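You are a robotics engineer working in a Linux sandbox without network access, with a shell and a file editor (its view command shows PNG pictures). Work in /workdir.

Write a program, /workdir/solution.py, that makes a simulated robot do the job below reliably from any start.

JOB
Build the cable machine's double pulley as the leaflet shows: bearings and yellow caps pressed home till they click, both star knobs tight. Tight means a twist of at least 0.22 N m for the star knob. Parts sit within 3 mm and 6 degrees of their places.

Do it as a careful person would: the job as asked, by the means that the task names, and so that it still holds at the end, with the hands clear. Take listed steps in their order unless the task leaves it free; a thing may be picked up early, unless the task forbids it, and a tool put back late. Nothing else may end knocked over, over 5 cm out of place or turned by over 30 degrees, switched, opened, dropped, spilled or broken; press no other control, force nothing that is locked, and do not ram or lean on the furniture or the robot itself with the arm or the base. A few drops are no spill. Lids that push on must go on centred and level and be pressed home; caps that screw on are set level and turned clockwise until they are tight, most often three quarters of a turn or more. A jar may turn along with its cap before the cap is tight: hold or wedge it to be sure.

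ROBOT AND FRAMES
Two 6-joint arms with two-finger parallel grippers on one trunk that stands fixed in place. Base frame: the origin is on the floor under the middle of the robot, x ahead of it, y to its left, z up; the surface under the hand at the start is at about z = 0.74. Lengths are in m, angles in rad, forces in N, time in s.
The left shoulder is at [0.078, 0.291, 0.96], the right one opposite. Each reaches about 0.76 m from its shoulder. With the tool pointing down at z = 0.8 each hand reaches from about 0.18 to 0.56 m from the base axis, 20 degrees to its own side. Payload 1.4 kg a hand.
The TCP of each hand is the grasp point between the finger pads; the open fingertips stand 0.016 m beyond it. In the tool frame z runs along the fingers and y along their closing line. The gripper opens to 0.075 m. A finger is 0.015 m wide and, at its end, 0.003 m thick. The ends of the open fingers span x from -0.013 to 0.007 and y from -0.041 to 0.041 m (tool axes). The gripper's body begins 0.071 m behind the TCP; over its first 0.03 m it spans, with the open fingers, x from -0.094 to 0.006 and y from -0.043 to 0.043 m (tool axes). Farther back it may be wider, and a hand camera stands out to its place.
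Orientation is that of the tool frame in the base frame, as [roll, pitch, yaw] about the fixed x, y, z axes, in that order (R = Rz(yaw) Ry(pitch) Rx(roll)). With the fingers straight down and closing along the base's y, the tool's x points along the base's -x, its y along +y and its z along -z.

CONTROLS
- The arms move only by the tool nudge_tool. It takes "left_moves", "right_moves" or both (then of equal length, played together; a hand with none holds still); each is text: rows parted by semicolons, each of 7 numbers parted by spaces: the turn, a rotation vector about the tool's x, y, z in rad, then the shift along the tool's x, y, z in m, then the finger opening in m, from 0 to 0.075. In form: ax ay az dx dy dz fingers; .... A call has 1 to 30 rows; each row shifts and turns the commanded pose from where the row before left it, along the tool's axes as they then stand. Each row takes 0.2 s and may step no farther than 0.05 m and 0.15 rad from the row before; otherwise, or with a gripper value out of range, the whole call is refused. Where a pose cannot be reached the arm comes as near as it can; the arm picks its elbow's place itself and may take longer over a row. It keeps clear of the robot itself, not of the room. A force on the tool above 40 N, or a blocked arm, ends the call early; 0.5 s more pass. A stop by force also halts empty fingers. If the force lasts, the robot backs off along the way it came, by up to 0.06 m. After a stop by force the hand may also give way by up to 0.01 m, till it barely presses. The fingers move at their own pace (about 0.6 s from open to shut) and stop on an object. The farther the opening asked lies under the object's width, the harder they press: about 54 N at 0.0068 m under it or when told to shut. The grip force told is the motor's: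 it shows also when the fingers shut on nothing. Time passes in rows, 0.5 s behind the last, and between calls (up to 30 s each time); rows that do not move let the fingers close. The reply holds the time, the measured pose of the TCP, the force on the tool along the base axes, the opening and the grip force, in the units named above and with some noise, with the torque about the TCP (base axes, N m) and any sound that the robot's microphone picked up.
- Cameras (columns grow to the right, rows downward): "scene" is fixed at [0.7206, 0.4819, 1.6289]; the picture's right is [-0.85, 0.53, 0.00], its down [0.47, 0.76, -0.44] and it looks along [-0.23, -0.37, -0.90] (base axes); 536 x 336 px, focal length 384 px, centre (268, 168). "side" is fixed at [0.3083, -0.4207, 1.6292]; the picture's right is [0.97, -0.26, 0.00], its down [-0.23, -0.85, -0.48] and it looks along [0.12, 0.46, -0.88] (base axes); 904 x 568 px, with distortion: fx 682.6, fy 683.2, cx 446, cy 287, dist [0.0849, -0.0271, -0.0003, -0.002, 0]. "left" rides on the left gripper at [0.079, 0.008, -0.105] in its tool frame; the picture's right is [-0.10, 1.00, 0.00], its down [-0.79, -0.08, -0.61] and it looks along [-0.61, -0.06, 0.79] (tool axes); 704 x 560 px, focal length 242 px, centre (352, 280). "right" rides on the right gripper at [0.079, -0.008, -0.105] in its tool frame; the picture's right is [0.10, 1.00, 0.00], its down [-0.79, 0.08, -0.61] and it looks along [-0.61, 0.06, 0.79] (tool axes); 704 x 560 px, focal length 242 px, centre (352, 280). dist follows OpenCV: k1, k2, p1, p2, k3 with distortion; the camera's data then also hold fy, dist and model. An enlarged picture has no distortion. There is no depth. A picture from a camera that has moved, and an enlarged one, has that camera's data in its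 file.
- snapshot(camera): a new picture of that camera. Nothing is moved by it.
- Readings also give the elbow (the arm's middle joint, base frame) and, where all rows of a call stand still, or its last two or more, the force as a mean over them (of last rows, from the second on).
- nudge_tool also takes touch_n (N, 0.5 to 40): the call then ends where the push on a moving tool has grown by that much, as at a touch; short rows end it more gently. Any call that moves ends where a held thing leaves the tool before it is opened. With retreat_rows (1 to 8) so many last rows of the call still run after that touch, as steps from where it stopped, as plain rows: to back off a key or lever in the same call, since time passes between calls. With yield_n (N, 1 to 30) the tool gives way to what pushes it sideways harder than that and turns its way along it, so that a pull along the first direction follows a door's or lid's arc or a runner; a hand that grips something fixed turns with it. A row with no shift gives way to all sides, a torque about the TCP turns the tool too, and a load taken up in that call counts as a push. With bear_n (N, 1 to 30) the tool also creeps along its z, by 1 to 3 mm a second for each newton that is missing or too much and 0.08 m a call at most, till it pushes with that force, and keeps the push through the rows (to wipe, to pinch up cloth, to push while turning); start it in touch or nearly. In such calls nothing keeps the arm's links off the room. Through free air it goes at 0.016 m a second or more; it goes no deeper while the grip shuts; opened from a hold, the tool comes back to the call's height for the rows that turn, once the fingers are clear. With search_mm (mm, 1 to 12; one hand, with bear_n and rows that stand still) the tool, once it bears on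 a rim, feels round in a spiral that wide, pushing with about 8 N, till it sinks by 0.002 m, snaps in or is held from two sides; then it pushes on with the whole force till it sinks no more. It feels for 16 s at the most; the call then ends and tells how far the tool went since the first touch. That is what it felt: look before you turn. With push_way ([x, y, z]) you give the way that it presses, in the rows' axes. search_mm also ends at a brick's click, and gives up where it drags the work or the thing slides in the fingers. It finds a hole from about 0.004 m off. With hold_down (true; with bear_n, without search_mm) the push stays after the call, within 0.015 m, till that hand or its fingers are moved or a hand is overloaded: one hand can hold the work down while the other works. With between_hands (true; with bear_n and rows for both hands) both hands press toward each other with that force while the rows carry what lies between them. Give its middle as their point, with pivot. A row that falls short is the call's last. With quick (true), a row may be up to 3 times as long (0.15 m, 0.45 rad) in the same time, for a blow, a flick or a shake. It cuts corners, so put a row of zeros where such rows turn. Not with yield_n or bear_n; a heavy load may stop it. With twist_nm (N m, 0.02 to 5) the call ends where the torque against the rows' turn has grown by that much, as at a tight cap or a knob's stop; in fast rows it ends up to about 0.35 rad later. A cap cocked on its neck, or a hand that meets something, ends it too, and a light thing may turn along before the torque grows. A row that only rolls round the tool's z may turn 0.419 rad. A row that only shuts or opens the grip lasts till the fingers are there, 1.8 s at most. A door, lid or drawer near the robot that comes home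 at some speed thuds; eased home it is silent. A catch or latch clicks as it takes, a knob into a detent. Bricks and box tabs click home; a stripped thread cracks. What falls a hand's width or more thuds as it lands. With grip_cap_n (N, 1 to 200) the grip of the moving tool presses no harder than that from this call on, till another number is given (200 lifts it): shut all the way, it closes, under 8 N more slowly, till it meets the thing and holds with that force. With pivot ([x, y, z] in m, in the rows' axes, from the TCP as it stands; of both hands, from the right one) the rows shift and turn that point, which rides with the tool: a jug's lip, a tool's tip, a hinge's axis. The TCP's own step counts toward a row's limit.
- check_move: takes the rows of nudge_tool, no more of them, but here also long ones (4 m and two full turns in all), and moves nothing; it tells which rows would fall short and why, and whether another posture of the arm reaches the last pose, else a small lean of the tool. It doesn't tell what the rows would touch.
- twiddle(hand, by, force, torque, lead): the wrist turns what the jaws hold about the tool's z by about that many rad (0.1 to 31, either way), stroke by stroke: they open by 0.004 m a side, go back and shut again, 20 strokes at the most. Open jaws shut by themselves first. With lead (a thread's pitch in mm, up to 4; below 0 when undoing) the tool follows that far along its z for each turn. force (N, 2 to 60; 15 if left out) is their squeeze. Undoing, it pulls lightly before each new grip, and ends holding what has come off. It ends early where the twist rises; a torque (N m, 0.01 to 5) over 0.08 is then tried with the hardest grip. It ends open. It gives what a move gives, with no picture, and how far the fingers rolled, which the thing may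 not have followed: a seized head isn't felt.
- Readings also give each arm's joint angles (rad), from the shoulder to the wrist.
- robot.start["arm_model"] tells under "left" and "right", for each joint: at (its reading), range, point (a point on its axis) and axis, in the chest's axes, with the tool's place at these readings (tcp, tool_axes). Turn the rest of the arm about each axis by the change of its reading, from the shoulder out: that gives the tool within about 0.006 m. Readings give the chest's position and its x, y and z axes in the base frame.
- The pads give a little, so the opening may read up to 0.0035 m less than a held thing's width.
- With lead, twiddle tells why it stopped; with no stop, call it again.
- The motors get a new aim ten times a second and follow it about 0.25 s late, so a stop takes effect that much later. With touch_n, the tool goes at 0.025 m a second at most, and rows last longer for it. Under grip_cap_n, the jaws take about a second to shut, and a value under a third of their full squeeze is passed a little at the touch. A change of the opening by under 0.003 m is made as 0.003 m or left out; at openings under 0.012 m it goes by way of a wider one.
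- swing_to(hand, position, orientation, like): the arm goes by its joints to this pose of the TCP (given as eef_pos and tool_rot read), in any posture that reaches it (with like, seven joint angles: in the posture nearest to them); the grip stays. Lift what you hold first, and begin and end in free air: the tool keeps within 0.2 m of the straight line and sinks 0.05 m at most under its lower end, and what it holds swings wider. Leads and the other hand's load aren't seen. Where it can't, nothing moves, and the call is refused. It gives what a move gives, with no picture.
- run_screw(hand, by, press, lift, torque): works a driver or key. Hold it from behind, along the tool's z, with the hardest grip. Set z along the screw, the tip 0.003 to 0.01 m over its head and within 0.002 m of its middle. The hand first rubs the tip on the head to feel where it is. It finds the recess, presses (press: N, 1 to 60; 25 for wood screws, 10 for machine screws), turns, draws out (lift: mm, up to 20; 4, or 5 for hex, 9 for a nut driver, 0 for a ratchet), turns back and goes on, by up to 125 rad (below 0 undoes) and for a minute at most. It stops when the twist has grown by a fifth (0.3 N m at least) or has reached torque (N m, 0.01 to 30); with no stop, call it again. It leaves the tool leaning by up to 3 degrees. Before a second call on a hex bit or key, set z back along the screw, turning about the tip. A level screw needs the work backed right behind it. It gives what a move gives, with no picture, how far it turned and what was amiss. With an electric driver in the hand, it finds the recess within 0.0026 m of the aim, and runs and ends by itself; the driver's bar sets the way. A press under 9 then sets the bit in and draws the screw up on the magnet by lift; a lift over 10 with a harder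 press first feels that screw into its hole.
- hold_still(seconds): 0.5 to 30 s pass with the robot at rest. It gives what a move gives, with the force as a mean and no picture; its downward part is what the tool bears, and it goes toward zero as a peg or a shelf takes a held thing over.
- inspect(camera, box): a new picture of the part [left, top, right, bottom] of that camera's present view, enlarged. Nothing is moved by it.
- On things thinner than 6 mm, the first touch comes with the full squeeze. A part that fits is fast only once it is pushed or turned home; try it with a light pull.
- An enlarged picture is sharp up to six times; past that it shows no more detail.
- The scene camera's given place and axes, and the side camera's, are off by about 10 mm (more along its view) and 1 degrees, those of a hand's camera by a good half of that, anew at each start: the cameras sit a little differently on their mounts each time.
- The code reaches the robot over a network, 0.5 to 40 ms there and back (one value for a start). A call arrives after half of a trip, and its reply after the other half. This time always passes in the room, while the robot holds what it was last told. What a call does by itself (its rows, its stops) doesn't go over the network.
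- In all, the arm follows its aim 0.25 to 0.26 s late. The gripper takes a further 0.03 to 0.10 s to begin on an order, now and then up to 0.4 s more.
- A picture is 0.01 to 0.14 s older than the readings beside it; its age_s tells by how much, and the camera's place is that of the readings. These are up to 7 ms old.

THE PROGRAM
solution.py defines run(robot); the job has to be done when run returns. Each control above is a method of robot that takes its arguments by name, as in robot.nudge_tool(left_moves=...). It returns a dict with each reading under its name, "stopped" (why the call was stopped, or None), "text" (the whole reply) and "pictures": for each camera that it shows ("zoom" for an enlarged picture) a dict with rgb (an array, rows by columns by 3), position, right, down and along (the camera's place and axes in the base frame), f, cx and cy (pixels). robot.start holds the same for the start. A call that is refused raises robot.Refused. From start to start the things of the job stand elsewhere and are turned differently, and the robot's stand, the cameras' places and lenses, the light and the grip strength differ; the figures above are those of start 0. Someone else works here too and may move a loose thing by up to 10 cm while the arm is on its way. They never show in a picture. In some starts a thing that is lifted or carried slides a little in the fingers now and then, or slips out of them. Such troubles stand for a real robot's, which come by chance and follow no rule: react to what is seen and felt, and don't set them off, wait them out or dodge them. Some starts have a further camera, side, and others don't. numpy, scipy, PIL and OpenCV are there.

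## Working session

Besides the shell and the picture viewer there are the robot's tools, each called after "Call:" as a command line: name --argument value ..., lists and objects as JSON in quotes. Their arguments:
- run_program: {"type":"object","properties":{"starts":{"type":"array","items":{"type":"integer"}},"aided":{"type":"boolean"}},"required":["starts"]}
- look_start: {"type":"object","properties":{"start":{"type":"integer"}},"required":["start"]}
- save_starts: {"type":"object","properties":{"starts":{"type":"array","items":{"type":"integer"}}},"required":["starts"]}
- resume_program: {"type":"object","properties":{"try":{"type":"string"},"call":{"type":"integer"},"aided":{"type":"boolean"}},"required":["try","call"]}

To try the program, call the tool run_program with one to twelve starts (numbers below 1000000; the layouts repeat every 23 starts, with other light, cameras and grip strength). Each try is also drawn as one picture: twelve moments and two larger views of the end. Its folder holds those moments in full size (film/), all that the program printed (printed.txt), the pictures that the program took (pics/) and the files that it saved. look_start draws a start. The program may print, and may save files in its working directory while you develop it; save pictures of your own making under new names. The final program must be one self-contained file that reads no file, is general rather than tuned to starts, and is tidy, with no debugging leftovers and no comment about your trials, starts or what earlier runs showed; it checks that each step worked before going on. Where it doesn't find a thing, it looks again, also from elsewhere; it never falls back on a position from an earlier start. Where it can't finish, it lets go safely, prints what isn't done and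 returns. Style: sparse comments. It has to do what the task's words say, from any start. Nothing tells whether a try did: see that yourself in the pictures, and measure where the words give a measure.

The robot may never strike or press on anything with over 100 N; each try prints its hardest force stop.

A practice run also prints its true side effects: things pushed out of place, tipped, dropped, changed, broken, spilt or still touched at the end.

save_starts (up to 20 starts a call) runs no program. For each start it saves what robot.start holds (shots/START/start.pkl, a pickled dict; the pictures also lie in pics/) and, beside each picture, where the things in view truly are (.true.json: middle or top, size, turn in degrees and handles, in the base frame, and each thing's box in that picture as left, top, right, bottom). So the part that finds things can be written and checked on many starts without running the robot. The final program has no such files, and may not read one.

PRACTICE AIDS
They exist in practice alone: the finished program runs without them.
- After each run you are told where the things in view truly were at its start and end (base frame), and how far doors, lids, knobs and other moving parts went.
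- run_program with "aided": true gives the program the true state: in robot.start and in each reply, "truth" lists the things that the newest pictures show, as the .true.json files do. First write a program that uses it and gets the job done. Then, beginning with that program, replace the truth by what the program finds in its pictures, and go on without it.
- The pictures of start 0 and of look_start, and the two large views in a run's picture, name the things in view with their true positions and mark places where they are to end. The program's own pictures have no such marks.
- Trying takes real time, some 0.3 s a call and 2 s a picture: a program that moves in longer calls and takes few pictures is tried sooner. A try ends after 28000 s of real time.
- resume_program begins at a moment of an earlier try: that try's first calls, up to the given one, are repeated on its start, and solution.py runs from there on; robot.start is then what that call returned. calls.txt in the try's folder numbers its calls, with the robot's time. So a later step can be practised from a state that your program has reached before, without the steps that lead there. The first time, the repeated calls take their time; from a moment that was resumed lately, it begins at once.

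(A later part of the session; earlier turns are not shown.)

```bash
cd /workdir/dev; cat p2_vision.py
```

```text
# ---------------------------------------------------------------- edge models
# An edge sample is a row: point, tangent, outward normal, and how the colour differs inside from outside.
# A shape gives its edge samples as seen from an eye, and the solids that hide what lies behind them.

ANY, LIGHT, DARK = (0, 0, 0), (1, 0, 0), (-1, 0, 0)
RED, LIT_RED, ORANGE = (0, 1, 0), (0.7, 0.7, 0), (0, 0.7, 0.7)
YELLOW, BLUE, BLEACHED = (0, 0, 1), (-0.6, -0.5, -0.6), (0.5, -0.6, -0.6)


def line(a, b, normal, colour, n):
    a, b = np.array(a, float), np.array(b, float)
    points = a + (b - a) * (np.arange(n)[:, None] + 0.5) / n
    return np.c_[points, np.tile(np.r_[(b - a) / norm(b - a), normal, colour], (n, 1))]


def rim(eye, r, z, colour, n=32, chamfer=0.0, sense=1, x=0.0, lobe=0.0):
    """A circular edge; of a chamfer, the outermost edge that the eye sees."""
    a = (np.arange(n) + 0.5) * 2 * np.pi / n
    radial, along = np.c_[np.cos(a), np.sin(a), 0 * a], np.c_[-np.sin(a), np.cos(a), 0 * a]
    radius = (r + lobe * np.cos(6 * a))[:, None]
    points = [x, 0, z] + radius * radial
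    tangent = radius * along - 6 * lobe * np.sin(6 * a)[:, None] * radial
    seen = np.sum((sense * radial + UP) * (eye - points), axis=1) > 0
    points -= chamfer * np.where(seen[:, None], UP, sense * radial)
    return np.c_[points, tangent / norm(tangent)[:, None], sense * radial, np.tile(colour, (n, 1))]


def flanks(eye, r, z0, z1, colour, n, x=0.0):
    toward = np.arctan2(eye[1], eye[0] - x)
    spread = np.arccos(min(1.0, r / (np.hypot(eye[0] - x, eye[1]) + 1e-9)))
    normals = [np.array([np.cos(a), np.sin(a), 0]) for a in (toward - spread, toward + spread)]
    return np.vstack([line([x, 0, z0] + r * out, [x, 0, z1] + r * out, out, colour, n) for out in normals])


def tube(bore, r, z0, z1, chamfer=0.0, x=0.0, lobe=0.0):
    def contains(P, margin):
        hit = (P[..., 2] > z0 - margin) & (P[..., 2] < z1 + margin) & (np.abs(P[..., 1]) < r + lobe + margin)
        dx, dy, z = (P[hit] - [x, 0, 0]).T
        cut = np.maximum(0, z - z1 + chamfer) - margin
        radius = np.hypot(dx, dy)
        hit[hit] = (radius < r - cut + (lobe and lobe * np.cos(6 * np.arctan2(dy, dx)))) & ((radius > bore + cut) | (bore == 0))
        return hit
    return [contains]


def board(thick, holes):
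    def contains(P, margin):
        hit = (np.abs(P - [0, 0, thick / 2]) < np.array([HALF_LENGTH, HALF_WIDTH, thick / 2]) + margin).all(-1)
        for x, r in holes:
            hit[hit] = np.hypot(P[hit][:, 0] - x, P[hit][:, 1]) > r - margin
        return hit
    return [contains]


def slab(eye, thick, n):
    corners = np.array([[1, 1], [-1, 1], [-1, -1], [1, -1]]) * [HALF_LENGTH, HALF_WIDTH]
    edges = []
    for i, count in enumerate((n, n // 2, n, n // 2)):
        a, b = corners[i], corners[(i + 1) % 4]
        normal = np.r_[(a + b) / norm(a + b), 0]
        near = (eye[:2] - a) @ normal[:2] > 0
        edges.append(line([*a, thick], [*b, thick], normal, LIT_RED if near else RED, count))
        if near:
            edges.append(line([*a, 0], [*b, 0], normal, RED, count // 2))
    return edges


HALF_LENGTH, HALF_WIDTH = 92 * MM, 27.85 * MM
AXLES, POSTS = (-41 * MM, 41 * MM), (-81 * MM, 0.0, 81 * MM)
AXLE_TOP, POST_TOP, PLATE_TOP, COVER_SEAT = 59.4 * MM, 54.4 * MM, 3.95 * MM, 39 * MM
D = dict(sp_r=9.5, sp_h=8., sp_c=.72, sp_b=5.34, sp_bc=1.,
         be_r=15., be_h=9., be_c=.9, be_o=12.5, be_i=8.16, be_z=8.96, be_b=5.42, be_bc=1.,
         sh_r=29., sh_h=18., sh_c=1.1, sh_p=15.39, sh_pc=.87, sh_f=8.87, sh_b=5.38, sh_z=.86,
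         sl_r=8., sl_h=35., sl_c=.89, sl_b=4.36, sl_bc=1.06,
         ca_r=7.1, ca_h=13.5, ca_c=.18, ca_r0=7.45,
         kn_t=16.8, kn_tl=1.61, kn_h=24., kn_b=18.06, kn_bl=1.78, kn_z=12.64, kn_u=11.42,
         co_h=5., co_a=5.5, co_p=4.5, co_c=.3)
class _D:
    def __getattr__(s, k): return D[k] * MM
d = _D()


def post_shape(x):
    r, top, chamfer = (4.87 * MM, AXLE_TOP, 0.94 * MM) if x in AXLES else (3.87 * MM, POST_TOP, 1.25 * MM)
    return lambda eye: ([flanks(eye, r, 0.01, top - 0.003, ANY, 12, x), rim(eye, r - chamfer, top, ANY, 20, x=x),
                         rim(eye, r, top - chamfer, ANY, 16, x=x)], tube(0, r, 0, top, chamfer, x))


def plate_shape(eye):
    posts = [post_shape(x)(eye) for x in POSTS + AXLES]
    return slab(eye, PLATE_TOP, 44) + sum((edges for edges, _ in posts), []), sum((solids for _, solids in posts), [])


def cover_shape(eye):
    holes = [(x, d.co_a) for x in AXLES] + [(x, d.co_p) for x in POSTS]
    return slab(eye, d.co_h, 44) + [rim(eye, r, d.co_h, LIT_RED, 20, d.co_c, -1, x) for x, r in holes], board(d.co_h, holes)


def covered_plate_shape(eye):
    edges, solids = plate_shape(eye)
    return edges + [edge + np.eye(12)[2] * COVER_SEAT for edge in slab(eye - UP * COVER_SEAT, d.co_h, 44)], solids


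def spacer_shape(eye):
    return ([rim(eye, d.sp_r, d.sp_h, ANY, 48, d.sp_c), rim(eye, d.sp_b, d.sp_h, LIGHT, 32, d.sp_bc, -1),
             rim(eye, d.sp_r, 0.4 * MM, ANY, 32)], tube(d.sp_b, d.sp_r, 0, d.sp_h, d.sp_bc))


def bearing_shape(eye):
    return ([rim(eye, d.be_o, d.be_z, ORANGE, 56), rim(eye, d.be_i, d.be_z, ORANGE, 36, sense=-1),
             rim(eye, d.be_r, d.be_h, ANY, 24, d.be_c), rim(eye, d.be_b, d.be_h, ANY, 16, d.be_bc, -1)],
            tube(d.be_b, d.be_r, 0, d.be_h, d.be_c))


def sheave_shape(eye):
    return ([rim(eye, d.sh_r, d.sh_h, DARK, 56, d.sh_c), rim(eye, d.sh_r, d.sh_z, DARK, 48),
             rim(eye, d.sh_p, d.sh_h, ANY, 36, d.sh_pc, -1), rim(eye, d.sh_p - .0004, d.sh_f, LIGHT, 36),
             rim(eye, d.sh_b, d.sh_f, ANY, 20, sense=-1)],
            tube(d.sh_p, d.sh_r, 0, d.sh_h, d.sh_c) + tube(d.sh_b, d.sh_r, 0, d.sh_f))


def sleeve_shape(eye):
    return ([rim(eye, d.sl_r, d.sl_h, ANY, 36, d.sl_c), rim(eye, d.sl_b, d.sl_h, LIGHT, 24, d.sl_bc, -1),
             rim(eye, d.sl_r, 0.3 * MM, BLUE, 36), flanks(eye, d.sl_r, 1 * MM, 33 * MM, BLUE, 16)],
            tube(d.sl_b, d.sl_r, 0, d.sl_h, d.sl_c))


def cap_shape(eye):
    return ([rim(eye, d.ca_r, d.ca_h, YELLOW, 40, d.ca_c), rim(eye, d.ca_r0, 0.1 * MM, ANY, 40),
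             flanks(eye, d.ca_r0, 1 * MM, 12 * MM, ANY, 10)], tube(0, d.ca_r0, 0, d.ca_h, d.ca_c))


def knob_shape(eye):
    return ([rim(eye, d.kn_t, d.kn_h, ANY, 72, lobe=d.kn_tl), rim(eye, d.kn_b, d.kn_z, DARK, 72, lobe=d.kn_bl),
             rim(eye, d.kn_u, 0, DARK, 24)],
            tube(0, d.kn_b, d.kn_z, d.kn_h, d.kn_b - d.kn_t + .0003, lobe=d.kn_bl) + tube(0, d.kn_u, 0, d.kn_z))


LEAFLET_TOP = np.array([0.15, 0, 0.259])


def leaflet_shape(_eye):
    side = np.array([0, 0.208, 0])
    return [line(-side, side, (-0.5, 0, -0.87), BLEACHED, 60)] + [
        line(s * side, s * side + LEAFLET_TOP, (0, s, 0), ANY, 30) for s in (-1, 1)], []


def finger_shape(opening):
    def shape(_eye):
        edges = []
        for s in (-1, 1):
            for a, b, normal, n in (((6.23, 2.99, 14), (6.12, 6.32, -4), (0, s, 0), 14),
                                    ((6.2, 7.03, -10), (6.23, 14.54, -28), (0, s, 0), 14),
                                    ((5.92, 1.2, 16), (5.92, 2.2, 16), (0, 0, 1), 5),
                                    ((4, 0, 15.54), (-4, 0, 15.5), (0, -s, 0), 10),
                                    ((-6.78, 0, 13.5), (-23.48, 0.1, -6), (0, -s, 0), 14)):
                a, b = ((np.array(p) * MM + [0, opening / 2, 0]) * [1, s, 1] for p in (a, b))
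                edges.append(line(a, b, normal, DARK, n))
        return edges, []
    return shape


def inside(P, solids, margin):
    hit = np.zeros(P.shape[:-1], bool)
    for contains in solids:
        hit |= contains(P, margin)
    return hit


# ---------------------------------------------------------------- pictures

RAY = np.r_[np.arange(0.6, 4, 0.7), np.arange(4, 30, 1.5), np.arange(30, 120, 3)] * MM


def sample(image, u):
    u = u.astype(np.float32)
    return cv2.remap(image, u[..., 0], u[..., 1], cv2.INTER_LINEAR, borderMode=cv2.BORDER_REPLICATE)


class Match:
    """A fitted pose with its information matrix and the share of edges found."""

    def __init__(self, T, information=np.zeros((6, 6)), quality=0.0, count=0):
        self.T, self.information, self.quality, self.count = T, information, quality, count


class View:
    """One picture with its camera's pose, and what is known to stand in the way."""

    def __init__(self, picture, T):
        self.rgb, self.f, self.T = picture['rgb'], picture['f'], T
        self.centre = np.array([picture['cx'], picture['cy']]) - 0.5
        self.size = np.array(self.rgb.shape[1::-1])
        self.hand, self.screens = None, []
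        r, g, b = cv2.split(cv2.GaussianBlur(self.rgb.astype(np.float32), (0, 0), 0.7))
        self.features = cv2.merge([(r + g + b) / 3, 1.2 * (r - g), 1.2 * (g - b)])

    def project(self, P):
        X = apply(inv(self.T), P)
        return self.centre + self.f * X[..., :2] / np.maximum(X[..., 2:], 1e-3)

    def along_ray(self, p, height):
        """The point at a height above the table that this camera sees at the same pixel as p."""
        eye = self.T[:3, 3]
        return eye + (p - eye) * (TABLE + height - eye[2]) / (p[2] - eye[2])

    def scale(self, p):
        """Pixels to a metre at p."""
        return self.f / max(apply(inv(self.T), p)[2], 0.03)

    def shows(self, P, border=3):
        u = self.project(P)
        return (apply(inv(self.T), P)[..., 2] > 0.02) & ((u > border) & (u < self.size - 1 - border)).all(-1)

    def rays(self, P):
        way = self.T[:3, 3] - P
        return P[:, None] + RAY[:, None] * (way / norm(way)[:, None])[:, None]

    def screened(self, rays):
        hit = np.zeros(len(rays), bool)
        if self.hand is not None:
            tool, opening = self.hand
            way = rays[:, 0] - self.T[:3, 3]
            steps = np.arange(0.05, 0.16, 0.003)
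            near_eye = self.T[:3, 3] + steps[:, None] * (way / norm(way)[:, None])[:, None]
            hit |= (hand_distance(apply(inv(tool), rays), opening) < np.minimum(0.03 * RAY, MM)).any(1)
            hit |= ((hand_distance(apply(inv(tool), near_eye), opening) < MM) & (steps < norm(way)[:, None] - 0.1)).any(1)
        for T, solids in self.screens:
            hit |= inside(apply(inv(T), rays), solids, 0.3 * MM).any(1)
        return hit

    def edges(self, shape, T):
        """The visible edge samples: points, their pixels, their normals in the picture, their colours."""
        edges, solids = shape(inv(T)[:3] @ self.T[:, 3])
        E = np.vstack(edges)
        E = E[self.shows(apply(T, E[:, :3]))]
        rays = self.rays(apply(T, E[:, :3]))
        E = E[~(inside(apply(inv(T), rays), solids, -0.25 * MM).any(1) | self.screened(rays))]
        u, ahead, out = (self.project(apply(T, E[:, :3] + 1e-4 * w)) for w in (0, E[:, 3:6], E[:, 6:9]))
        n = (ahead - u)[:, ::-1] * [1, -1]
        n *= (np.where(np.sum(n * (out - u), axis=1) < 0, -1, 1) / (norm(n) + 1e-12))[:, None]
        return E[:, :3], u, n, E[:, 9:]

    def blurred(self, sigma):
        return self.features if sigma < 0.9 else cv2.GaussianBlur(self.features, (0, 0), sigma)

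    @staticmethod
    def strength(step, brightness, colours):
        """How much a colour step looks like the expected edge."""
        signed = np.maximum(np.einsum('ijk,ik->ij', step, colours), 0)
        contrast = np.where(colours.any(1)[:, None], signed, norm(step)) / (brightness + 20)
        return np.sqrt(np.clip((contrast - 0.025) / 0.1, 0, None))

    def search(self, shape, T, shifts, step):
        """Scores the shape at T moved by each of the shifts, which lie a step apart."""
        P, _, n, colours = self.edges(shape, T)
        if len(P) < 10:
            return np.zeros(len(shifts))
        gap = max(1.0, 0.6 * step * self.scale(T[:3, 3]))
        image = self.blurred(gap * 0.8)
        u = self.project(apply(T, P)[:, None] + shifts)
        a, b = sample(image, u - gap * n[:, None]), sample(image, u + gap * n[:, None])
        found = self.strength(a - b, (a[..., 0] + b[..., 0]) / 2, colours)
        return np.mean(np.minimum(found, 1.5) * ((u > 0) & (u < self.size - 1)).all(-1), axis=0)

    def peaks(self, u, n, colours, reach):
        """Candidate edges along each normal: their offsets in pixels and their strengths."""
        step = max(1.0, reach / 14)
        along = np.arange(-reach - 2 * step, reach + 2.5 * step, step)
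        image, across = self.blurred(0.6 * step), n[:, ::-1] * [-1, 1]
        profile = sum(sample(image, (u + k * across)[:, None] + along[:, None] * n[:, None]) for k in (-1.5, 0, 1.5)) / 3
        s = self.strength(profile[:, :-2] - profile[:, 2:], profile[:, 1:-1, 0], colours) ** 2
        a, b, c = s[:, :-2], s[:, 1:-1], s[:, 2:]
        at = along[2:-2] + step * np.clip(0.5 * (a - c) / np.minimum(a - 2 * b + c, -1e-9), -0.5, 0.5)
        return at, np.where((b >= a) & (b > c), np.sqrt(b), 0)

    def fit(self, shape, T, sigma, reaches, prior=None):
        """Pulls the shape onto the picture's edges; sigma tells how far its pose may stray from the prior."""
        prior = T if prior is None else prior
        stiffness = np.diag(np.array(sigma, float) ** -2)
        for reach in reaches:
            P, u, n, colours = self.edges(shape, T)
            if len(P) < 12:
                return Match(T)
            reach = max(3.0, reach * self.scale(apply(T, P).mean(0)))
            at, strength = self.peaks(u, n, colours, reach)
            rows = np.arange(len(P))
            for spread in np.geomspace(0.6 * reach, max(0.8, 0.2 * reach), 5):
                X = apply(T, P)
                moved = np.sum((self.project(X) - u) * n, axis=1)
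                best = np.argmax(np.minimum(strength, 1.6) * np.exp(-0.5 * ((at - moved[:, None]) / spread) ** 2), axis=1)
                error, found = at[rows, best] - moved, strength[rows, best]
                weight = np.minimum(found, 1) / (1 + (error / (0.6 * spread)) ** 2) ** 2 / (2 * spread) ** 2
                C = apply(inv(self.T), X)
                G = self.f / C[:, 2:] * np.c_[n, -np.sum(n * C[:, :2], axis=1) / C[:, 2]] @ self.T[:3, :3].T
                J = np.c_[np.cross(X - T[:3, 3], G), G]
                information = J.T @ (J * weight[:, None])
                T = changed(T, np.linalg.solve(information + stiffness, J.T @ (weight * error) - stiffness @ change(T, prior)))
        good = (np.abs(error) < max(1.0, 0.2 * MM * self.scale(T[:3, 3]))) & (found > 0.3)
        return Match(T, information, good.mean(), good.sum())


def told_pose(picture):
    U, _, V = np.linalg.svd(np.array([picture['right'], picture['down'], picture['along']]).T)
    return pose(U @ V, picture['position'])


def photograph(robot, camera, T, at=None, zoom=1.0):
    """A view from the camera that stands at T, enlarged round a point."""
    if zoom <= 1:
        return View(robot.snapshot(camera=camera)['pictures'][camera], T)
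    lens = robot.start['pictures'][camera]
    size, X = np.array(lens['rgb'].shape[1::-1]), apply(inv(T), at)
    half = np.round(size / 2 / zoom)
    middle = np.round(np.clip([lens['cx'], lens['cy']] + lens['f'] * X[:2] / max(X[2], 0.01), half, size - half))
    box = [int(v) for v in (*(middle - half), *(middle + half))]
    return View(robot.inspect(camera=camera, box=box)['pictures']['zoom'], T)


def panorama(robot, camera, T, n):
    """The camera's whole view, put together from n by n enlarged pictures."""
    lens = robot.start['pictures'][camera]
    size = np.array(lens['rgb'].shape[1::-1])
    rgb, centre = np.zeros((*size[::-1] * n, 3), np.uint8), n * np.array([lens['cx'], lens['cy']])
    tile = size // n + 4
    for i, j in np.ndindex(n, n):
        corner = (size - tile) * [i, j] // (n - 1)
        picture = robot.inspect(camera=camera, box=[int(v) for v in (*corner, *(corner + tile))])['pictures']['zoom']
        scale = n * lens['f'] / picture['f']
        M = np.c_[scale * np.eye(2), centre - 0.5 - scale * (np.array([picture['cx'], picture['cy']]) - 0.5)]
        cv2.warpAffine(picture['rgb'], M, rgb.shape[1::-1], rgb, borderMode=cv2.BORDER_TRANSPARENT)
    return View({'rgb': rgb, 'f': n * lens['f'], 'cx': centre[0], 'cy': centre[1]}, T)
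```

```bash
cd /workdir/dev; cat p3_arm.py
```

```text
# ---------------------------------------------------------------- calibration

class Calibration:
    """Kalman filter over each arm's joint offsets, sag and camera mount, and the axle plate's place."""
    PRIOR = np.r_[0.012, 0.035, 0.03, 0.04, 0.035, 0.05, 0.0015, 0.002, 0.003, 0.003, [0.008] * 3, [0.004] * 3]
    PLAY = np.array([2.5, 1.5, 1.5, 2.0, 3.0, 3.5]) * 1e-3

    def __init__(self):
        mean = np.zeros(16)
        mean[6:10] = 0.001, 0.002, 0.002, 0.003
        self.x = np.r_[mean, mean, 0, 0, 0]
        self.P = np.diag(np.r_[self.PRIOR, self.PRIOR, 1, 1, 1] ** 2)
        self.block = {'left': np.arange(16), 'right': np.arange(16, 32)}

    def link_error(self, side, q, x=None):
        x = (self.x if x is None else x)[self.block[side]]
        load = gravity_load(side, q)
        return x[:6] + np.r_[0, x[6:10] * [load[1], load[2], np.tanh(load[3] / 0.2), np.tanh(load[4] / 0.1)], 0]

    def tool(self, side, q, x=None):
        return fk(side, q + self.link_error(side, q, x))

    def mount(self, side, x=None):
        return changed(nominal_mount(side), (self.x if x is None else x)[self.block[side]][10:])

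    def camera(self, side, q, x=None):
        return self.tool(side, q, x) @ self.mount(side, x)

    def plate(self):
        return on_table(*self.x[32:])

    def plate_moved(self, T, shift, angle):
        self.x[32:] = T[0, 3], T[1, 3], heading(T)
        self.P[32:], self.P[:, 32:] = 0, 0
        self.P[32:, 32:] = np.diag([shift, shift, angle]) ** 2

    def update(self, residual, noise):
        x = self.x.copy()
        for _ in range(3):
            r = residual(x)
            H = np.array([residual(x + 1e-5 * e) - r for e in np.eye(len(x))]).T / 1e-5
            gain = self.P @ H.T @ np.linalg.inv(H @ self.P @ H.T + noise)
            x = self.x - gain @ (r + H @ (self.x - x))
        keep = np.eye(len(x)) - gain @ H
        self.x, self.P = x, keep @ self.P @ keep.T + gain @ noise @ gain.T

    def see_fingers(self, side, view, match):
        seen = inv(view.T) @ match.T
        self.update(lambda x: change(view.T @ inv(self.mount(side, x)), view.T @ seen),
                    np.linalg.inv(match.information + np.eye(6)) + np.diag([4e-3] * 3 + [1e-4] * 3) ** 2)

    def see_plate(self, side, q, view, match):
        seen = inv(view.T) @ match.T
        J = jacobian(side, q, apply(inv(self.tool(side, q)), match.T[:3, 3])) * self.PLAY
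        self.update(lambda x: change(self.camera(side, q, x) @ seen, on_table(*x[32:])),
                    np.linalg.inv(match.information + np.eye(6)) + J @ J.T + np.diag([1e-3] * 3 + [3e-4] * 3) ** 2)


# ---------------------------------------------------------------- arms

STIFFNESS = np.array([80.0, 80.0, 80.0, 10.0, 10.0, 10.0])
FRICTION_BAND = np.array([8, 24, 16, 21, 19, 14]) * 1e-3
BREAKAWAY = np.array([12, 30, 23, 25, 19, 15]) * 1e-3
SHOULDER_ONLY = np.eye(6)[1]
OPEN = 0.075


class Stopped(Failed):
    """A move ended early."""


class Arm:
    """One arm, driven by its joints so that their friction can be allowed for."""

    def __init__(self, robot, side, calibration):
        self.robot, self.side, self.calibration = robot, side, calibration
        self.band = {1: FRICTION_BAND.copy(), -1: FRICTION_BAND.copy()}
        self.breakaway = {1: BREAKAWAY.copy(), -1: BREAKAWAY.copy()}
        self.clicks, self.calibrated, self.aim_known = 0, False, False
        self.read(robot.start)
        self.aim, self.opening = self.q.copy(), OPEN
        self.load, self.in_hand, self.held_width, self.weight = None, None, None, 0.0

    def read(self, reply):
        q = np.delete(np.array(reply[self.side + '_joint angles'], float), 2)
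        told = pose(Rotation.from_euler('xyz', reply[self.side + '_tool_rot']).as_matrix(), reply[self.side + '_eef_pos'])
        weight = 1 / np.array([7e-4] * 3 + [1e-4] * 3)
        J = jacobian(self.side, q) * weight[:, None]
        self.q = q + np.linalg.solve(J.T @ J + np.eye(6) / 6e-4 ** 2, J.T @ (weight * change(told, fk(self.side, q))))
        self.width = reply[self.side + '_gripper_width']
        self.grip = reply[self.side + '_grasp_force']
        self.wrench = np.r_[reply[self.side + '_ft_torque'], reply[self.side + '_wrist_force']]
        self.text = reply['text']
        self.clicks += any('snap' in line or 'click' in line for line in self.text.split('\n') if line.startswith('heard'))

    def tool(self, q=None):
        return self.calibration.tool(self.side, self.q if q is None else q)

    def solve(self, T, margin=0.0):
        """Joint readings that truly put the tool at T, or None."""
        true = ik(self.side, T)
        if true is None:
            return None
        q = true - self.calibration.link_error(self.side, true)
        return q if (q > Q_LOW + margin).all() and (q < Q_HIGH - margin).all() else None

    def need(self, T):
        q = self.solve(T)
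        if q is None:
            raise Failed(f'the {self.side} arm does not reach')
        return q

    def effort(self, q, force):
        """How far the aim must lie beyond q for the fingertips to exert a force."""
        return jacobian(self.side, q, TIP)[3:].T @ force / STIFFNESS

    def rest(self, q, way=0):
        """The aim in the middle of the friction band round q, or at its edge for joints that move."""
        return (q + (self.band[1] - self.band[-1]) / 2 + way * (self.band[1] + self.band[-1]) / 2
                + self.effort(q, self.weight * UP))

    def swing(self, q):
        """Moves by an absolute command, after which the aim is known for sure."""
        T = fk(self.side, q)
        self.read(self.robot.swing_to(hand=self.side, position=T[:3, 3].tolist(), like=np.insert(q, 2, 0).tolist(),
                                      orientation=Rotation.from_matrix(T[:3, :3]).as_euler('xyz').tolist()))
        self.aim, self.aim_known = q.copy(), True

    def play(self, aims, openings=None, **options):
        """Sends joint aims, one a row."""
        rows, before = [], fk(self.side, self.aim)
        for i, aim in enumerate(aims):
            aim = np.clip(aim, Q_LOW - 0.055, Q_HIGH + 0.055)
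            T = fk(self.side, aim)
            d = change(T, before)
            parts = int(max(1, np.ceil(norm(d[:3]) / 0.145), np.ceil(norm(d[3:]) / 0.048)))
            opening = self.opening if openings is None else openings[i]
            for _ in range(parts):
                R = before[:3, :3].T
                rows.append((np.r_[R @ d[:3] / parts, R @ d[3:] / parts, np.clip(opening, 0, OPEN)], aim))
                before = changed(before, d / parts)
        for i in range(0, len(rows), 30):
            batch = rows[i:i + 30]
            moves = '; '.join(' '.join(f'{v:.7f}' for v in row) for row, _ in batch)
            reply = self.robot.nudge_tool(**{self.side + '_moves': moves}, **options)
            self.read(reply)
            self.aim, self.opening = batch[-1][1], batch[-1][0][6]
            if reply['stopped'] or 'out of reach' in reply['text']:
                self.aim, self.aim_known = self.q.copy(), False
                raise Stopped(reply['stopped'] or f'the {self.side} arm does not reach')

    def leading(self, path):
        """Aims for a list of joint readings that lead each joint by its friction, and each joint's last way."""
        way, turning_point, aims = np.zeros(6), self.q, []
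        for q in path:
            moving = np.abs(q - turning_point) > 0.002
            way = np.where(moving, np.sign(q - turning_point), way)
            turning_point = np.where(moving, q, turning_point)
            aims.append(self.rest(q, way))
        return aims, way

    def follow(self, path, opening=None, free=True):
        """Runs along a list of joint readings; in free air, learns the friction from where it ends."""
        aims, way = self.leading(path)
        last_stretch = path[-1] - np.vstack([self.q, path])[-min(4, len(path) + 1)]
        aims += [aims[-1]] * 2 + [self.rest(path[-1])]
        self.play(aims, None if opening is None else [opening] * len(aims))
        if free and self.weight < 2:
            for j in np.flatnonzero(last_stretch * way > 0.012):
                band = self.band[int(way[j])]
                short = np.clip(way[j] * (path[-1][j] - self.q[j]), -0.01, 0.01)
                band[j] = np.clip(band[j] + 0.4 * short, 0.3 * FRICTION_BAND[j], 2 * FRICTION_BAND[j])

    def straight(self, T, step=0.012, since=None):
        """Joint readings along the straight line to T."""
        since = self.tool() if since is None else since
        d = change(T, since)
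        n = int(max(1, np.ceil(norm(d[3:]) / step), np.ceil(norm(d[:3]) / (8 * step))))
        return [self.need(changed(since, d * k / n)) for k in range(1, n + 1)]

    def pulse(self, dq):
        """Shifts joints by less than they slip: a short kick past the friction, then back to its middle."""
        before, way = self.q, np.sign(dq)
        push = np.where(way > 0, self.breakaway[1], self.breakaway[-1]) + 1.3 * np.abs(dq)
        kick = np.where(way == 0, self.rest(before), before + way * push + self.effort(before, self.weight * UP))
        self.play([kick, kick, self.rest(before + dq)])
        moved = (self.q - before) * way
        for j in np.flatnonzero(way):
            breakaway = self.breakaway[int(way[j])]
            short = max(0.004, abs(dq[j])) if moved[j] < 0.0007 else 0.7 * (abs(dq[j]) - moved[j])
            breakaway[j] = np.clip(breakaway[j] + np.clip(short, -0.005, 0.005), 0.4 * BREAKAWAY[j], 1.8 * BREAKAWAY[j])

    def poised(self, T, gap):
        """The joint readings from which the shoulder alone lowers the tool by gap to T."""
        q = self.need(T)
        return q + SHOULDER_ONLY * gap / jacobian(self.side, q, TIP)[5, 1]

    def miss(self, T, point, gap):
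        """How far a point of the tool is from being poised over T (sideways, in height, in heading), and its Jacobian."""
        J = jacobian(self.side, self.q, point)
        skew = np.eye(6)[[3, 4, 5, 2]]
        skew[:2, 5] = -J[3:5, 1] / J[5, 1]
        return skew @ change(T @ pose(p=point), self.tool() @ pose(p=point)) + [0, 0, gap, 0], skew @ J

    def trim(self, T, point, gap, tolerance):
        """Poises a point of the tool over its place at T; tells whether it had to be moved."""
        for attempt in range(14):
            miss, J = self.miss(T, point, gap)
            wrong = np.array([norm(miss[:2]), norm(miss[:2]), abs(miss[2]), abs(miss[3])]) > np.array(tolerance)[[0, 0, 1, 2]]
            dq = self.poised(T, gap) - self.q
            if attempt < 3 and (np.abs(dq) > np.array([6, 14, 8, 18, 18, 14]) * 1e-3).any():
                dq[np.abs(dq) < 0.003] = 0
            elif not wrong.any():
                break
            else:
                wrong[:2] |= wrong[3]
                joints, dq = np.array([3, 4, 1, 5])[wrong], np.zeros(6)
                dq[joints] = np.linalg.solve(J[wrong][:, joints], miss[wrong])
                dq[:5] *= np.abs(dq[:5]) * norm(J[:3, :5].T) > 0.5 * tolerance[0]
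            self.pulse(dq)
        return attempt > 0

    def dip(self, height):
        """Lowers the fingertips by the shoulder alone, which keeps them on a known arc."""
        dq = SHOULDER_ONLY * -height / jacobian(self.side, self.q, TIP)[5, 1]
        self.follow([self.q + dq * k for k in (0.35, 0.7, 1.0)], free=False)

    def feel(self, depth, sway, swivel=0.0):
        """Bears down lightly by the shoulder while the wrist circles, so that the chamfers guide the load."""
        q = self.q + SHOULDER_ONLY * -depth / jacobian(self.side, self.q, TIP)[5, 1]
        goal, reach = self.rest(q, SHOULDER_ONLY), (self.band[1] + self.band[-1]) / 2 + np.array([0, 0, 0, sway, 1.3 * sway, swivel])
        circle = [goal + reach * [0, 0, 0, np.cos(a), np.sin(a), np.cos(a / 2) * (swivel > 0)] for a in np.arange(16) * np.pi / 4]
        self.play([goal] + circle + [goal, goal, self.rest(q)])

    def bear(self, force):
        """Presses the fingertips, already in touch, straight down."""
        effort = self.effort(self.q, -force * UP)
        goal = self.rest(self.q, np.clip(effort / 0.015, -1, 1)) + effort
        self.play(list(np.linspace(self.aim, goal, 7)[1:]) + [goal] * 2)

    def relax(self):
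        self.play(list(np.linspace(self.aim, self.rest(self.q), 2 + int(np.abs(self.aim - self.q).max() / 0.04))[1:]))

    def set_opening(self, opening):
        steps = list(np.linspace(self.opening, opening, 2 + int(abs(opening - self.opening) / 0.005))[1:]) + [opening] * 2
        self.play([self.aim] * len(steps), steps)

    def look(self, at=None, zoom=1.0):
        """A picture from the hand camera, enlarged round a point."""
        view = photograph(self.robot, self.side, self.calibration.camera(self.side, self.q), at, zoom)
        view.hand = self.tool(), self.width
        return view
```

```bash
cd /workdir/dev; cat p4_table.py
```

```text
# ---------------------------------------------------------------- things

def column(r, z0, z1, x=0.0):
    a = np.linspace(0, 2 * np.pi, max(10, int(r * 1200)), endpoint=False)
    return np.array([[x + r * np.cos(t), r * np.sin(t), z] for t in a for z in np.linspace(z1, z0, 2 + int((z1 - z0) / 0.007))])


def sheet(z):
    return np.array([[x, y, z] for x in np.linspace(-HALF_LENGTH, HALF_LENGTH, 32) for y in np.linspace(-HALF_WIDTH, HALF_WIDTH, 5)])


def squares(radius, step):
    a = np.arange(-radius, radius + step / 2, step)
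    return np.array([[x, y, 0] for x in a for y in a])


class Kind:
    """A kind of part: its edge model, its number, its size in mm, where it is gripped and its weight in N."""

    def __init__(self, name, shape, count, radius, height, grip_height, width=None, weight=0.0, points=None):
        self.name, self.shape, self.count, self.weight = name, shape, count, weight
        self.radius, self.height = radius * MM, height * MM
        self.grip_height, self.width = grip_height * MM, (width or 2 * radius) * MM
        self.points = column(self.radius, 0, self.height) if points is None else points
        self.solids = shape(UP)[1]

    def poses(self, T):
        """T and the turns of it that may fit better."""
        return turned(T, 0.53, 0.13) if self is KNOB else turned(T, 0.1, 0.03) if self is COVER else [T]


SPACER = Kind('spacer', spacer_shape, 4, 9.5, 8, 0)
SHEAVE = Kind('sheave', sheave_shape, 2, 29, 18, 0, weight=0.5)
BEARING = Kind('bearing', bearing_shape, 2, 15, 9, 0, weight=0.3)
SLEEVE = Kind('sleeve', sleeve_shape, 3, 8, 35, 22)
KNOB = Kind('star knob', knob_shape, 2, 19.8, 24, 12.5, 39, 0.3)
CAP = Kind('cap', cap_shape, 3, 7.45, 13.5, 2)
COVER = Kind('cover plate', cover_shape, 1, 96, 5, 0, 56, 3.9, sheet(5 * MM))
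PLATE = Kind('axle plate', plate_shape, 1, 96, 60, 36, 8, 4.4, np.vstack(
    [sheet(PLATE_TOP)] + [column(5 * MM, 0, AXLE_TOP, x) for x in AXLES] + [column(4 * MM, 0, POST_TOP, x) for x in POSTS]))
LEAFLET = Kind('leaflet', leaflet_shape, 1, 210, 259, 0, points=np.array(
    [up * LEAFLET_TOP + [0, y, 0] for up in np.linspace(0, 1, 21) for y in np.linspace(-0.21, 0.21, 29)]))
BLOCKS = Kind('blocks', cover_shape, 1, 96, 14, 0, points=sheet(14 * MM))

# The leaflet's steps: the part, its post, and the height of its underside when it is home.
STEPS = [(kind, x, seat * MM) for kind, posts, seat in (
    (SPACER, AXLES, 4), (SHEAVE, AXLES, 12), (BEARING, AXLES, 21), (SPACER, AXLES, 30), (SLEEVE, POSTS, 4),
    (COVER, (0.0,), 39), (KNOB, AXLES, 44), (CAP, POSTS, 44)) for x in posts]


class Thing:
    def __init__(self, kind, T):
        self.kind, self.T = kind, T

    def points(self):
        return apply(self.T, self.kind.points)


LENS = np.array([0.084, 0.0, -0.111])
HULL = np.array([LENS, TIP] + [[x, y, -0.071] for x in (-0.094, 0.006) for y in (-0.046, 0.046)])


def deck_room(T):
    """Room between the hand and the robot's deck."""
    P = apply(T, HULL)
    out = np.c_[P[:, 0] - 0.2, np.abs(P[:, 1]) - 0.44, P[:, 2] - 0.905]
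    return np.min(norm(np.maximum(out, 0)) + np.minimum(out.max(1), 0) - 0.018 * (np.arange(len(P)) < 2))


def clearance(T, opening, obstacles):
    """Room between the hand with its camera and the obstacle points, the deck and, for its rear, the table."""
    P = apply(inv(T), obstacles[norm(obstacles - T[:3, 3]) < 0.3])
    return min(hand_distance(P, opening).min(initial=1), norm(P - LENS).min(initial=1) - 0.028, deck_room(T) + 0.005,
               apply(T, HULL[HULL[:, 2] < 0])[:, 2].min() - TABLE - 0.02)


def gripping(point, yaw, tilt, reach_in=None):
    """The tool pose with the fingers' low corner level with a point and their pads beside it."""
    R = facing(yaw, tilt)
    reach_in = 0.0048 * np.cos(2 * tilt) if reach_in is None else reach_in
    return pose(R, point - rz(yaw) @ [reach_in, 0, 0] - R @ TIP)


class Grasp:
    """A way to grip a thing; yaw counts from the thing's own heading."""

    def __init__(self, arm, thing, yaw, tilt):
        self.arm, self.thing, self.yaw, self.tilt = arm, thing, yaw, tilt
        kind = thing.kind
        self.by_holes = kind is COVER and abs(np.sin(yaw)) > 0.7
        self.width, self.height = (0.0713, 0.001) if self.by_holes else (kind.width, kind.grip_height)
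        self.over = kind.height - self.height + 0.007
        self.gape = min(OPEN, self.width + 0.012)

    def tool(self, lift=0.0, T=None):
        T = self.thing.T if T is None else T
        return gripping(T[:3, 3] + UP * (self.height + lift), heading(T) + self.yaw, self.tilt)

    def cost(self, obstacles, T=None):
        """How awkward this grip is with the thing at T; infinite where it cannot be made."""
        low, high = self.tool(0, T), self.tool(0.035, T)
        q = self.arm.solve(low, 0.05)
        if q is None or self.arm.solve(high, 0.02) is None:
            return np.inf
        room = min(clearance(at, opening, obstacles)
                   for at, opening in ((low, self.width), (low, self.gape), (high, self.gape)))
        if room < 0.003:
            return np.inf
        return 0.4 * abs(q[5]) + abs(self.tilt - 0.35) + 150 * max(0.0, 0.013 - room) + 2 * max(0.0, 0.9 - q[2])


def locate(view, shape, poses, shifts, step, sigma):
    """The best fit of a shape among these poses and their shifts, which lie a step apart."""
    scores = np.array([view.search(shape, T, shifts, step) for T in poses])
    i, j = np.unravel_index(scores.argmax(), scores.shape)
    return view.fit(shape, shifted(poses[i], shifts[j]), sigma, [2.5 * step, 0.0012, 0.0006, 0.0004])


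def turned(T, span, step):
    """T turned about the upright through it, in steps up to a span either way."""
    return [changed(T, np.r_[0, 0, k * step, 0, 0, 0]) for k in range(-int(span / step), int(span / step) + 1)]


# ---------------------------------------------------------------- finding things

class Ground:
    """A view laid flat on the table, with the places that have the table's tint."""
    CELL, LEVEL = 0.002, 0.008
    X, Y = np.arange(-0.1, 1.0, CELL), np.arange(-1.0, 1.0, CELL)
    # How each kind stands out (in brightness, redness, yellowness), by how much at least, and at what height.
    LOOKS = {SHEAVE: ((-1, 0, -1), 0.1, 0.012), SLEEVE: ((0, -1, -1), 0.4, 0.019), CAP: ((0, 0, 1), 0.2, 0.008),
             KNOB: ((-1, 0, -1), 0.1, 0.018), BEARING: ((0, 2, -1), 0.08, 0.009), SPACER: ((1, -0.5, -1), 0.06, 0.008)}

    def __init__(self, view, lean=0.003):
        self.view, self.sigma = view, [lean, lean, 0.3, 0.02, 0.02, 0.002]
        x, y = np.meshgrid(self.X, self.Y, indexing='ij')
        self.cells = np.dstack([x, y, np.full_like(x, TABLE + self.LEVEL)])
        r, g, b = cv2.split(np.log(sample(cv2.GaussianBlur(view.rgb, (0, 0), 1), view.project(self.cells)) + np.float32(8)))
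        self.colour = cv2.merge([(r + g + b) / 3, r - g, g - b])
        shown = view.shows(self.cells) & (norm(self.cells - view.T[:3, 3]) < 2.2 * (view.T[2, 3] - TABLE))
        self.near = np.min([norm(self.cells[..., :2] - at[:2]) for at in SHOULDER.values()], axis=0) < 0.76
        middle = self.colour[shown & self.near & (x > 0.2)]
        warmth = middle[:, 1] + middle[:, 2]
        self.tint = np.median(middle[warmth > np.percentile(warmth, 80) - 0.08], axis=0)
        self.colour = (self.colour - self.tint) * shown[..., None]
        self.top = shown & (norm(self.colour[..., 1:]) < 0.1) & (self.colour[..., 0] > -1)
        self.inland = None

    def cell(self, P):
        return tuple(np.clip(np.round((P[..., k] - axis[0]) / self.CELL).astype(int), 0, len(axis) - 1)
                     for k, axis in enumerate((self.X, self.Y)))

    def response(self, look, distance, reach):
        """How well a patch, given by the distance from its edge, stands out with a look against the table round it."""
        a = np.arange(-int(reach / self.CELL), int(reach / self.CELL) + 1) * self.CELL
        d = distance(*np.meshgrid(a, a, indexing='ij'))

        def mean(image, where):
            return cv2.filter2D(np.float32(image), -1, np.float32(where / where.sum()))

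        image, on_top = self.colour @ np.float32(look), mean(self.top, (d > 0.008) & (d < 0.024)) > 0.35
        return (mean(image, d < 0) - mean(image, (d > 0.003) & (d < 0.012))) * (on_top & self.near)

    def best_spots(self, response, least, radius, known):
        """The peaks of a response, strongest first, that no known thing accounts for."""
        size = 2 * int(radius / self.CELL) + 1
        peaks = (response >= cv2.dilate(response, np.ones((size, size), np.uint8))) & (response > least)
        return sorted(map(tuple, np.argwhere(peaks & ~self.taken(known, 2))), key=lambda spot: -response[spot])

    def taken(self, things, border):
        """The cells that show these things."""
        mask = np.zeros(self.top.shape, np.uint8)
        for thing in things:
            image = np.array([self.view.along_ray(p, self.LEVEL) for p in thing.points()])
            hull = cv2.convexHull(np.int32(self.cell(image)).T[:, ::-1].copy())
            cv2.fillConvexPoly(mask, hull, 1)
            cv2.polylines(mask, [hull], True, 1, 2 * border + 1)
        return mask > 0

    def plates(self, heights, known):
        """The axle plate and the cover, of those whose height over the table is given."""
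        def slab_at(yaw):
            c, s = np.cos(yaw), np.sin(yaw)
            return lambda x, y: np.maximum(np.abs(c * x + s * y) - HALF_LENGTH, np.abs(c * y - s * x) - HALF_WIDTH)

        yaws, matches = np.radians(np.arange(0, 180, 6)), []
        responses = np.array([self.response((0, 1, 0), slab_at(yaw), 0.125) for yaw in yaws])
        for spot in self.best_spots(responses.max(0), 0.1, 0.03, known)[:4]:
            for kind, height in heights.items():
                T = on_table(*self.view.along_ray(self.cells[spot], height + 0.004)[:2], yaws[responses[:, spot[0], spot[1]].argmax()], height)
                match = locate(self.view, kind.shape, turned(T, 0.08, 0.025), squares(0.014, 0.002), 0.002, self.sigma)
                marks = self.view.fit(marks_of(kind), match.T, [1e-4] * 3 + [0.001] * 3, [0.001])
                log('   slab', kind.name, f1(match.T[:2, 3]), 'q %.2f n %d marks %.2f' % (match.quality, match.count, marks.quality))
                if match.quality > 0.45 and match.count > 80 and marks.quality > 0.3:
                    matches.append((match.quality + marks.quality, Thing(kind, on_table(*match.T[:2, 3], heading(match.T), height))))
        return best_of(matches, dict.fromkeys(heights, 1))

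    def leaflet(self, cover):
        """The leaflet, which stands behind the cover."""
        yaw = heading(cover.T) + np.pi / 2
        yaw += np.pi * (rz(yaw)[:2, 0] @ cover.T[:2, 3] < 0)
        poses = turned(on_table(*cover.T[:2, 3], yaw) @ pose(p=(0.12, 0, 0)), 0.3, 0.02)
        shifts = np.array([[x, y, 0] for x in np.arange(-0.12, 0.14, 0.004) for y in np.arange(-0.28, 0.28, 0.004)]) @ rz(yaw).T
        match = locate(self.view, leaflet_shape, poses, shifts, 0.004, [0.03, 0.03, 0.1, 0.02, 0.02, 0.003])
        log('   leaflet', f1(change(match.T, cover.T)), 'q %.2f n %d' % (match.quality, match.count))
        return [Thing(LEAFLET, match.T)] if match.quality > 0.4 else []

    def small_things(self, counts, known):
        """So many small parts of each kind at the most, besides the known things."""
        found = []
        for kind, (look, least, height) in self.LOOKS.items():
            if not counts.get(kind):
                continue
            response, matches = self.response(look, lambda x, y: np.hypot(x, y) - kind.radius, kind.radius + 0.025), []
            for spot in self.best_spots(response, least, kind.radius + 0.004, known + found)[:counts[kind] + 10]:
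                poses = kind.poses(on_table(*self.view.along_ray(self.cells[spot], height)[:2]))
                match = locate(self.view, kind.shape, poses, squares(0.006 + 0.3 * kind.height, 0.001), 0.001, self.sigma)
                log('   cand', kind.name, f1(match.T[:2, 3]), 'r %.2f q %.2f n %d' % (response[spot], match.quality, match.count))
                if match.quality > 0.5 and match.count > 35:
                    matches.append((match.quality + 0.3 * min(1.0, response[spot]),
                                    Thing(kind, on_table(*match.T[:2, 3], heading(match.T) if kind is KNOB else 0))))
            found += best_of(matches, counts)
        return found

    def mark_out(self, things):
        """Measures how far each place is from the edge of the table top, which goes on under the things."""
        top = cv2.morphologyEx(np.uint8(self.top | self.taken(things, 7)), cv2.MORPH_CLOSE, np.ones((7, 7), np.uint8))
        self.inland = cv2.distanceTransform(top, cv2.DIST_L2, 5) * self.CELL

    def margin(self, P):
        """The least distance of the points from the edge of the table top."""
        return self.inland[self.cell(P)].min()


def marks_of(kind):
    """The posts or holes by which the two plates differ."""
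    def shape(eye):
        edges, solids = kind.shape(eye)
        return edges[len(slab(eye, 0, 4)):], solids
    return shape


def best_of(scored, counts):
    """The things with the best scores that do not stand in each other's place, so many of each kind."""
    things = []
    for _, thing in sorted(scored, key=lambda entry: -entry[0]):
        if (sum(other.kind is thing.kind for other in things) < counts.get(thing.kind, 0)
                and all(norm(other.T[:2, 3] - thing.T[:2, 3]) > 0.022 for other in things)):
            things.append(thing)
    return things
```

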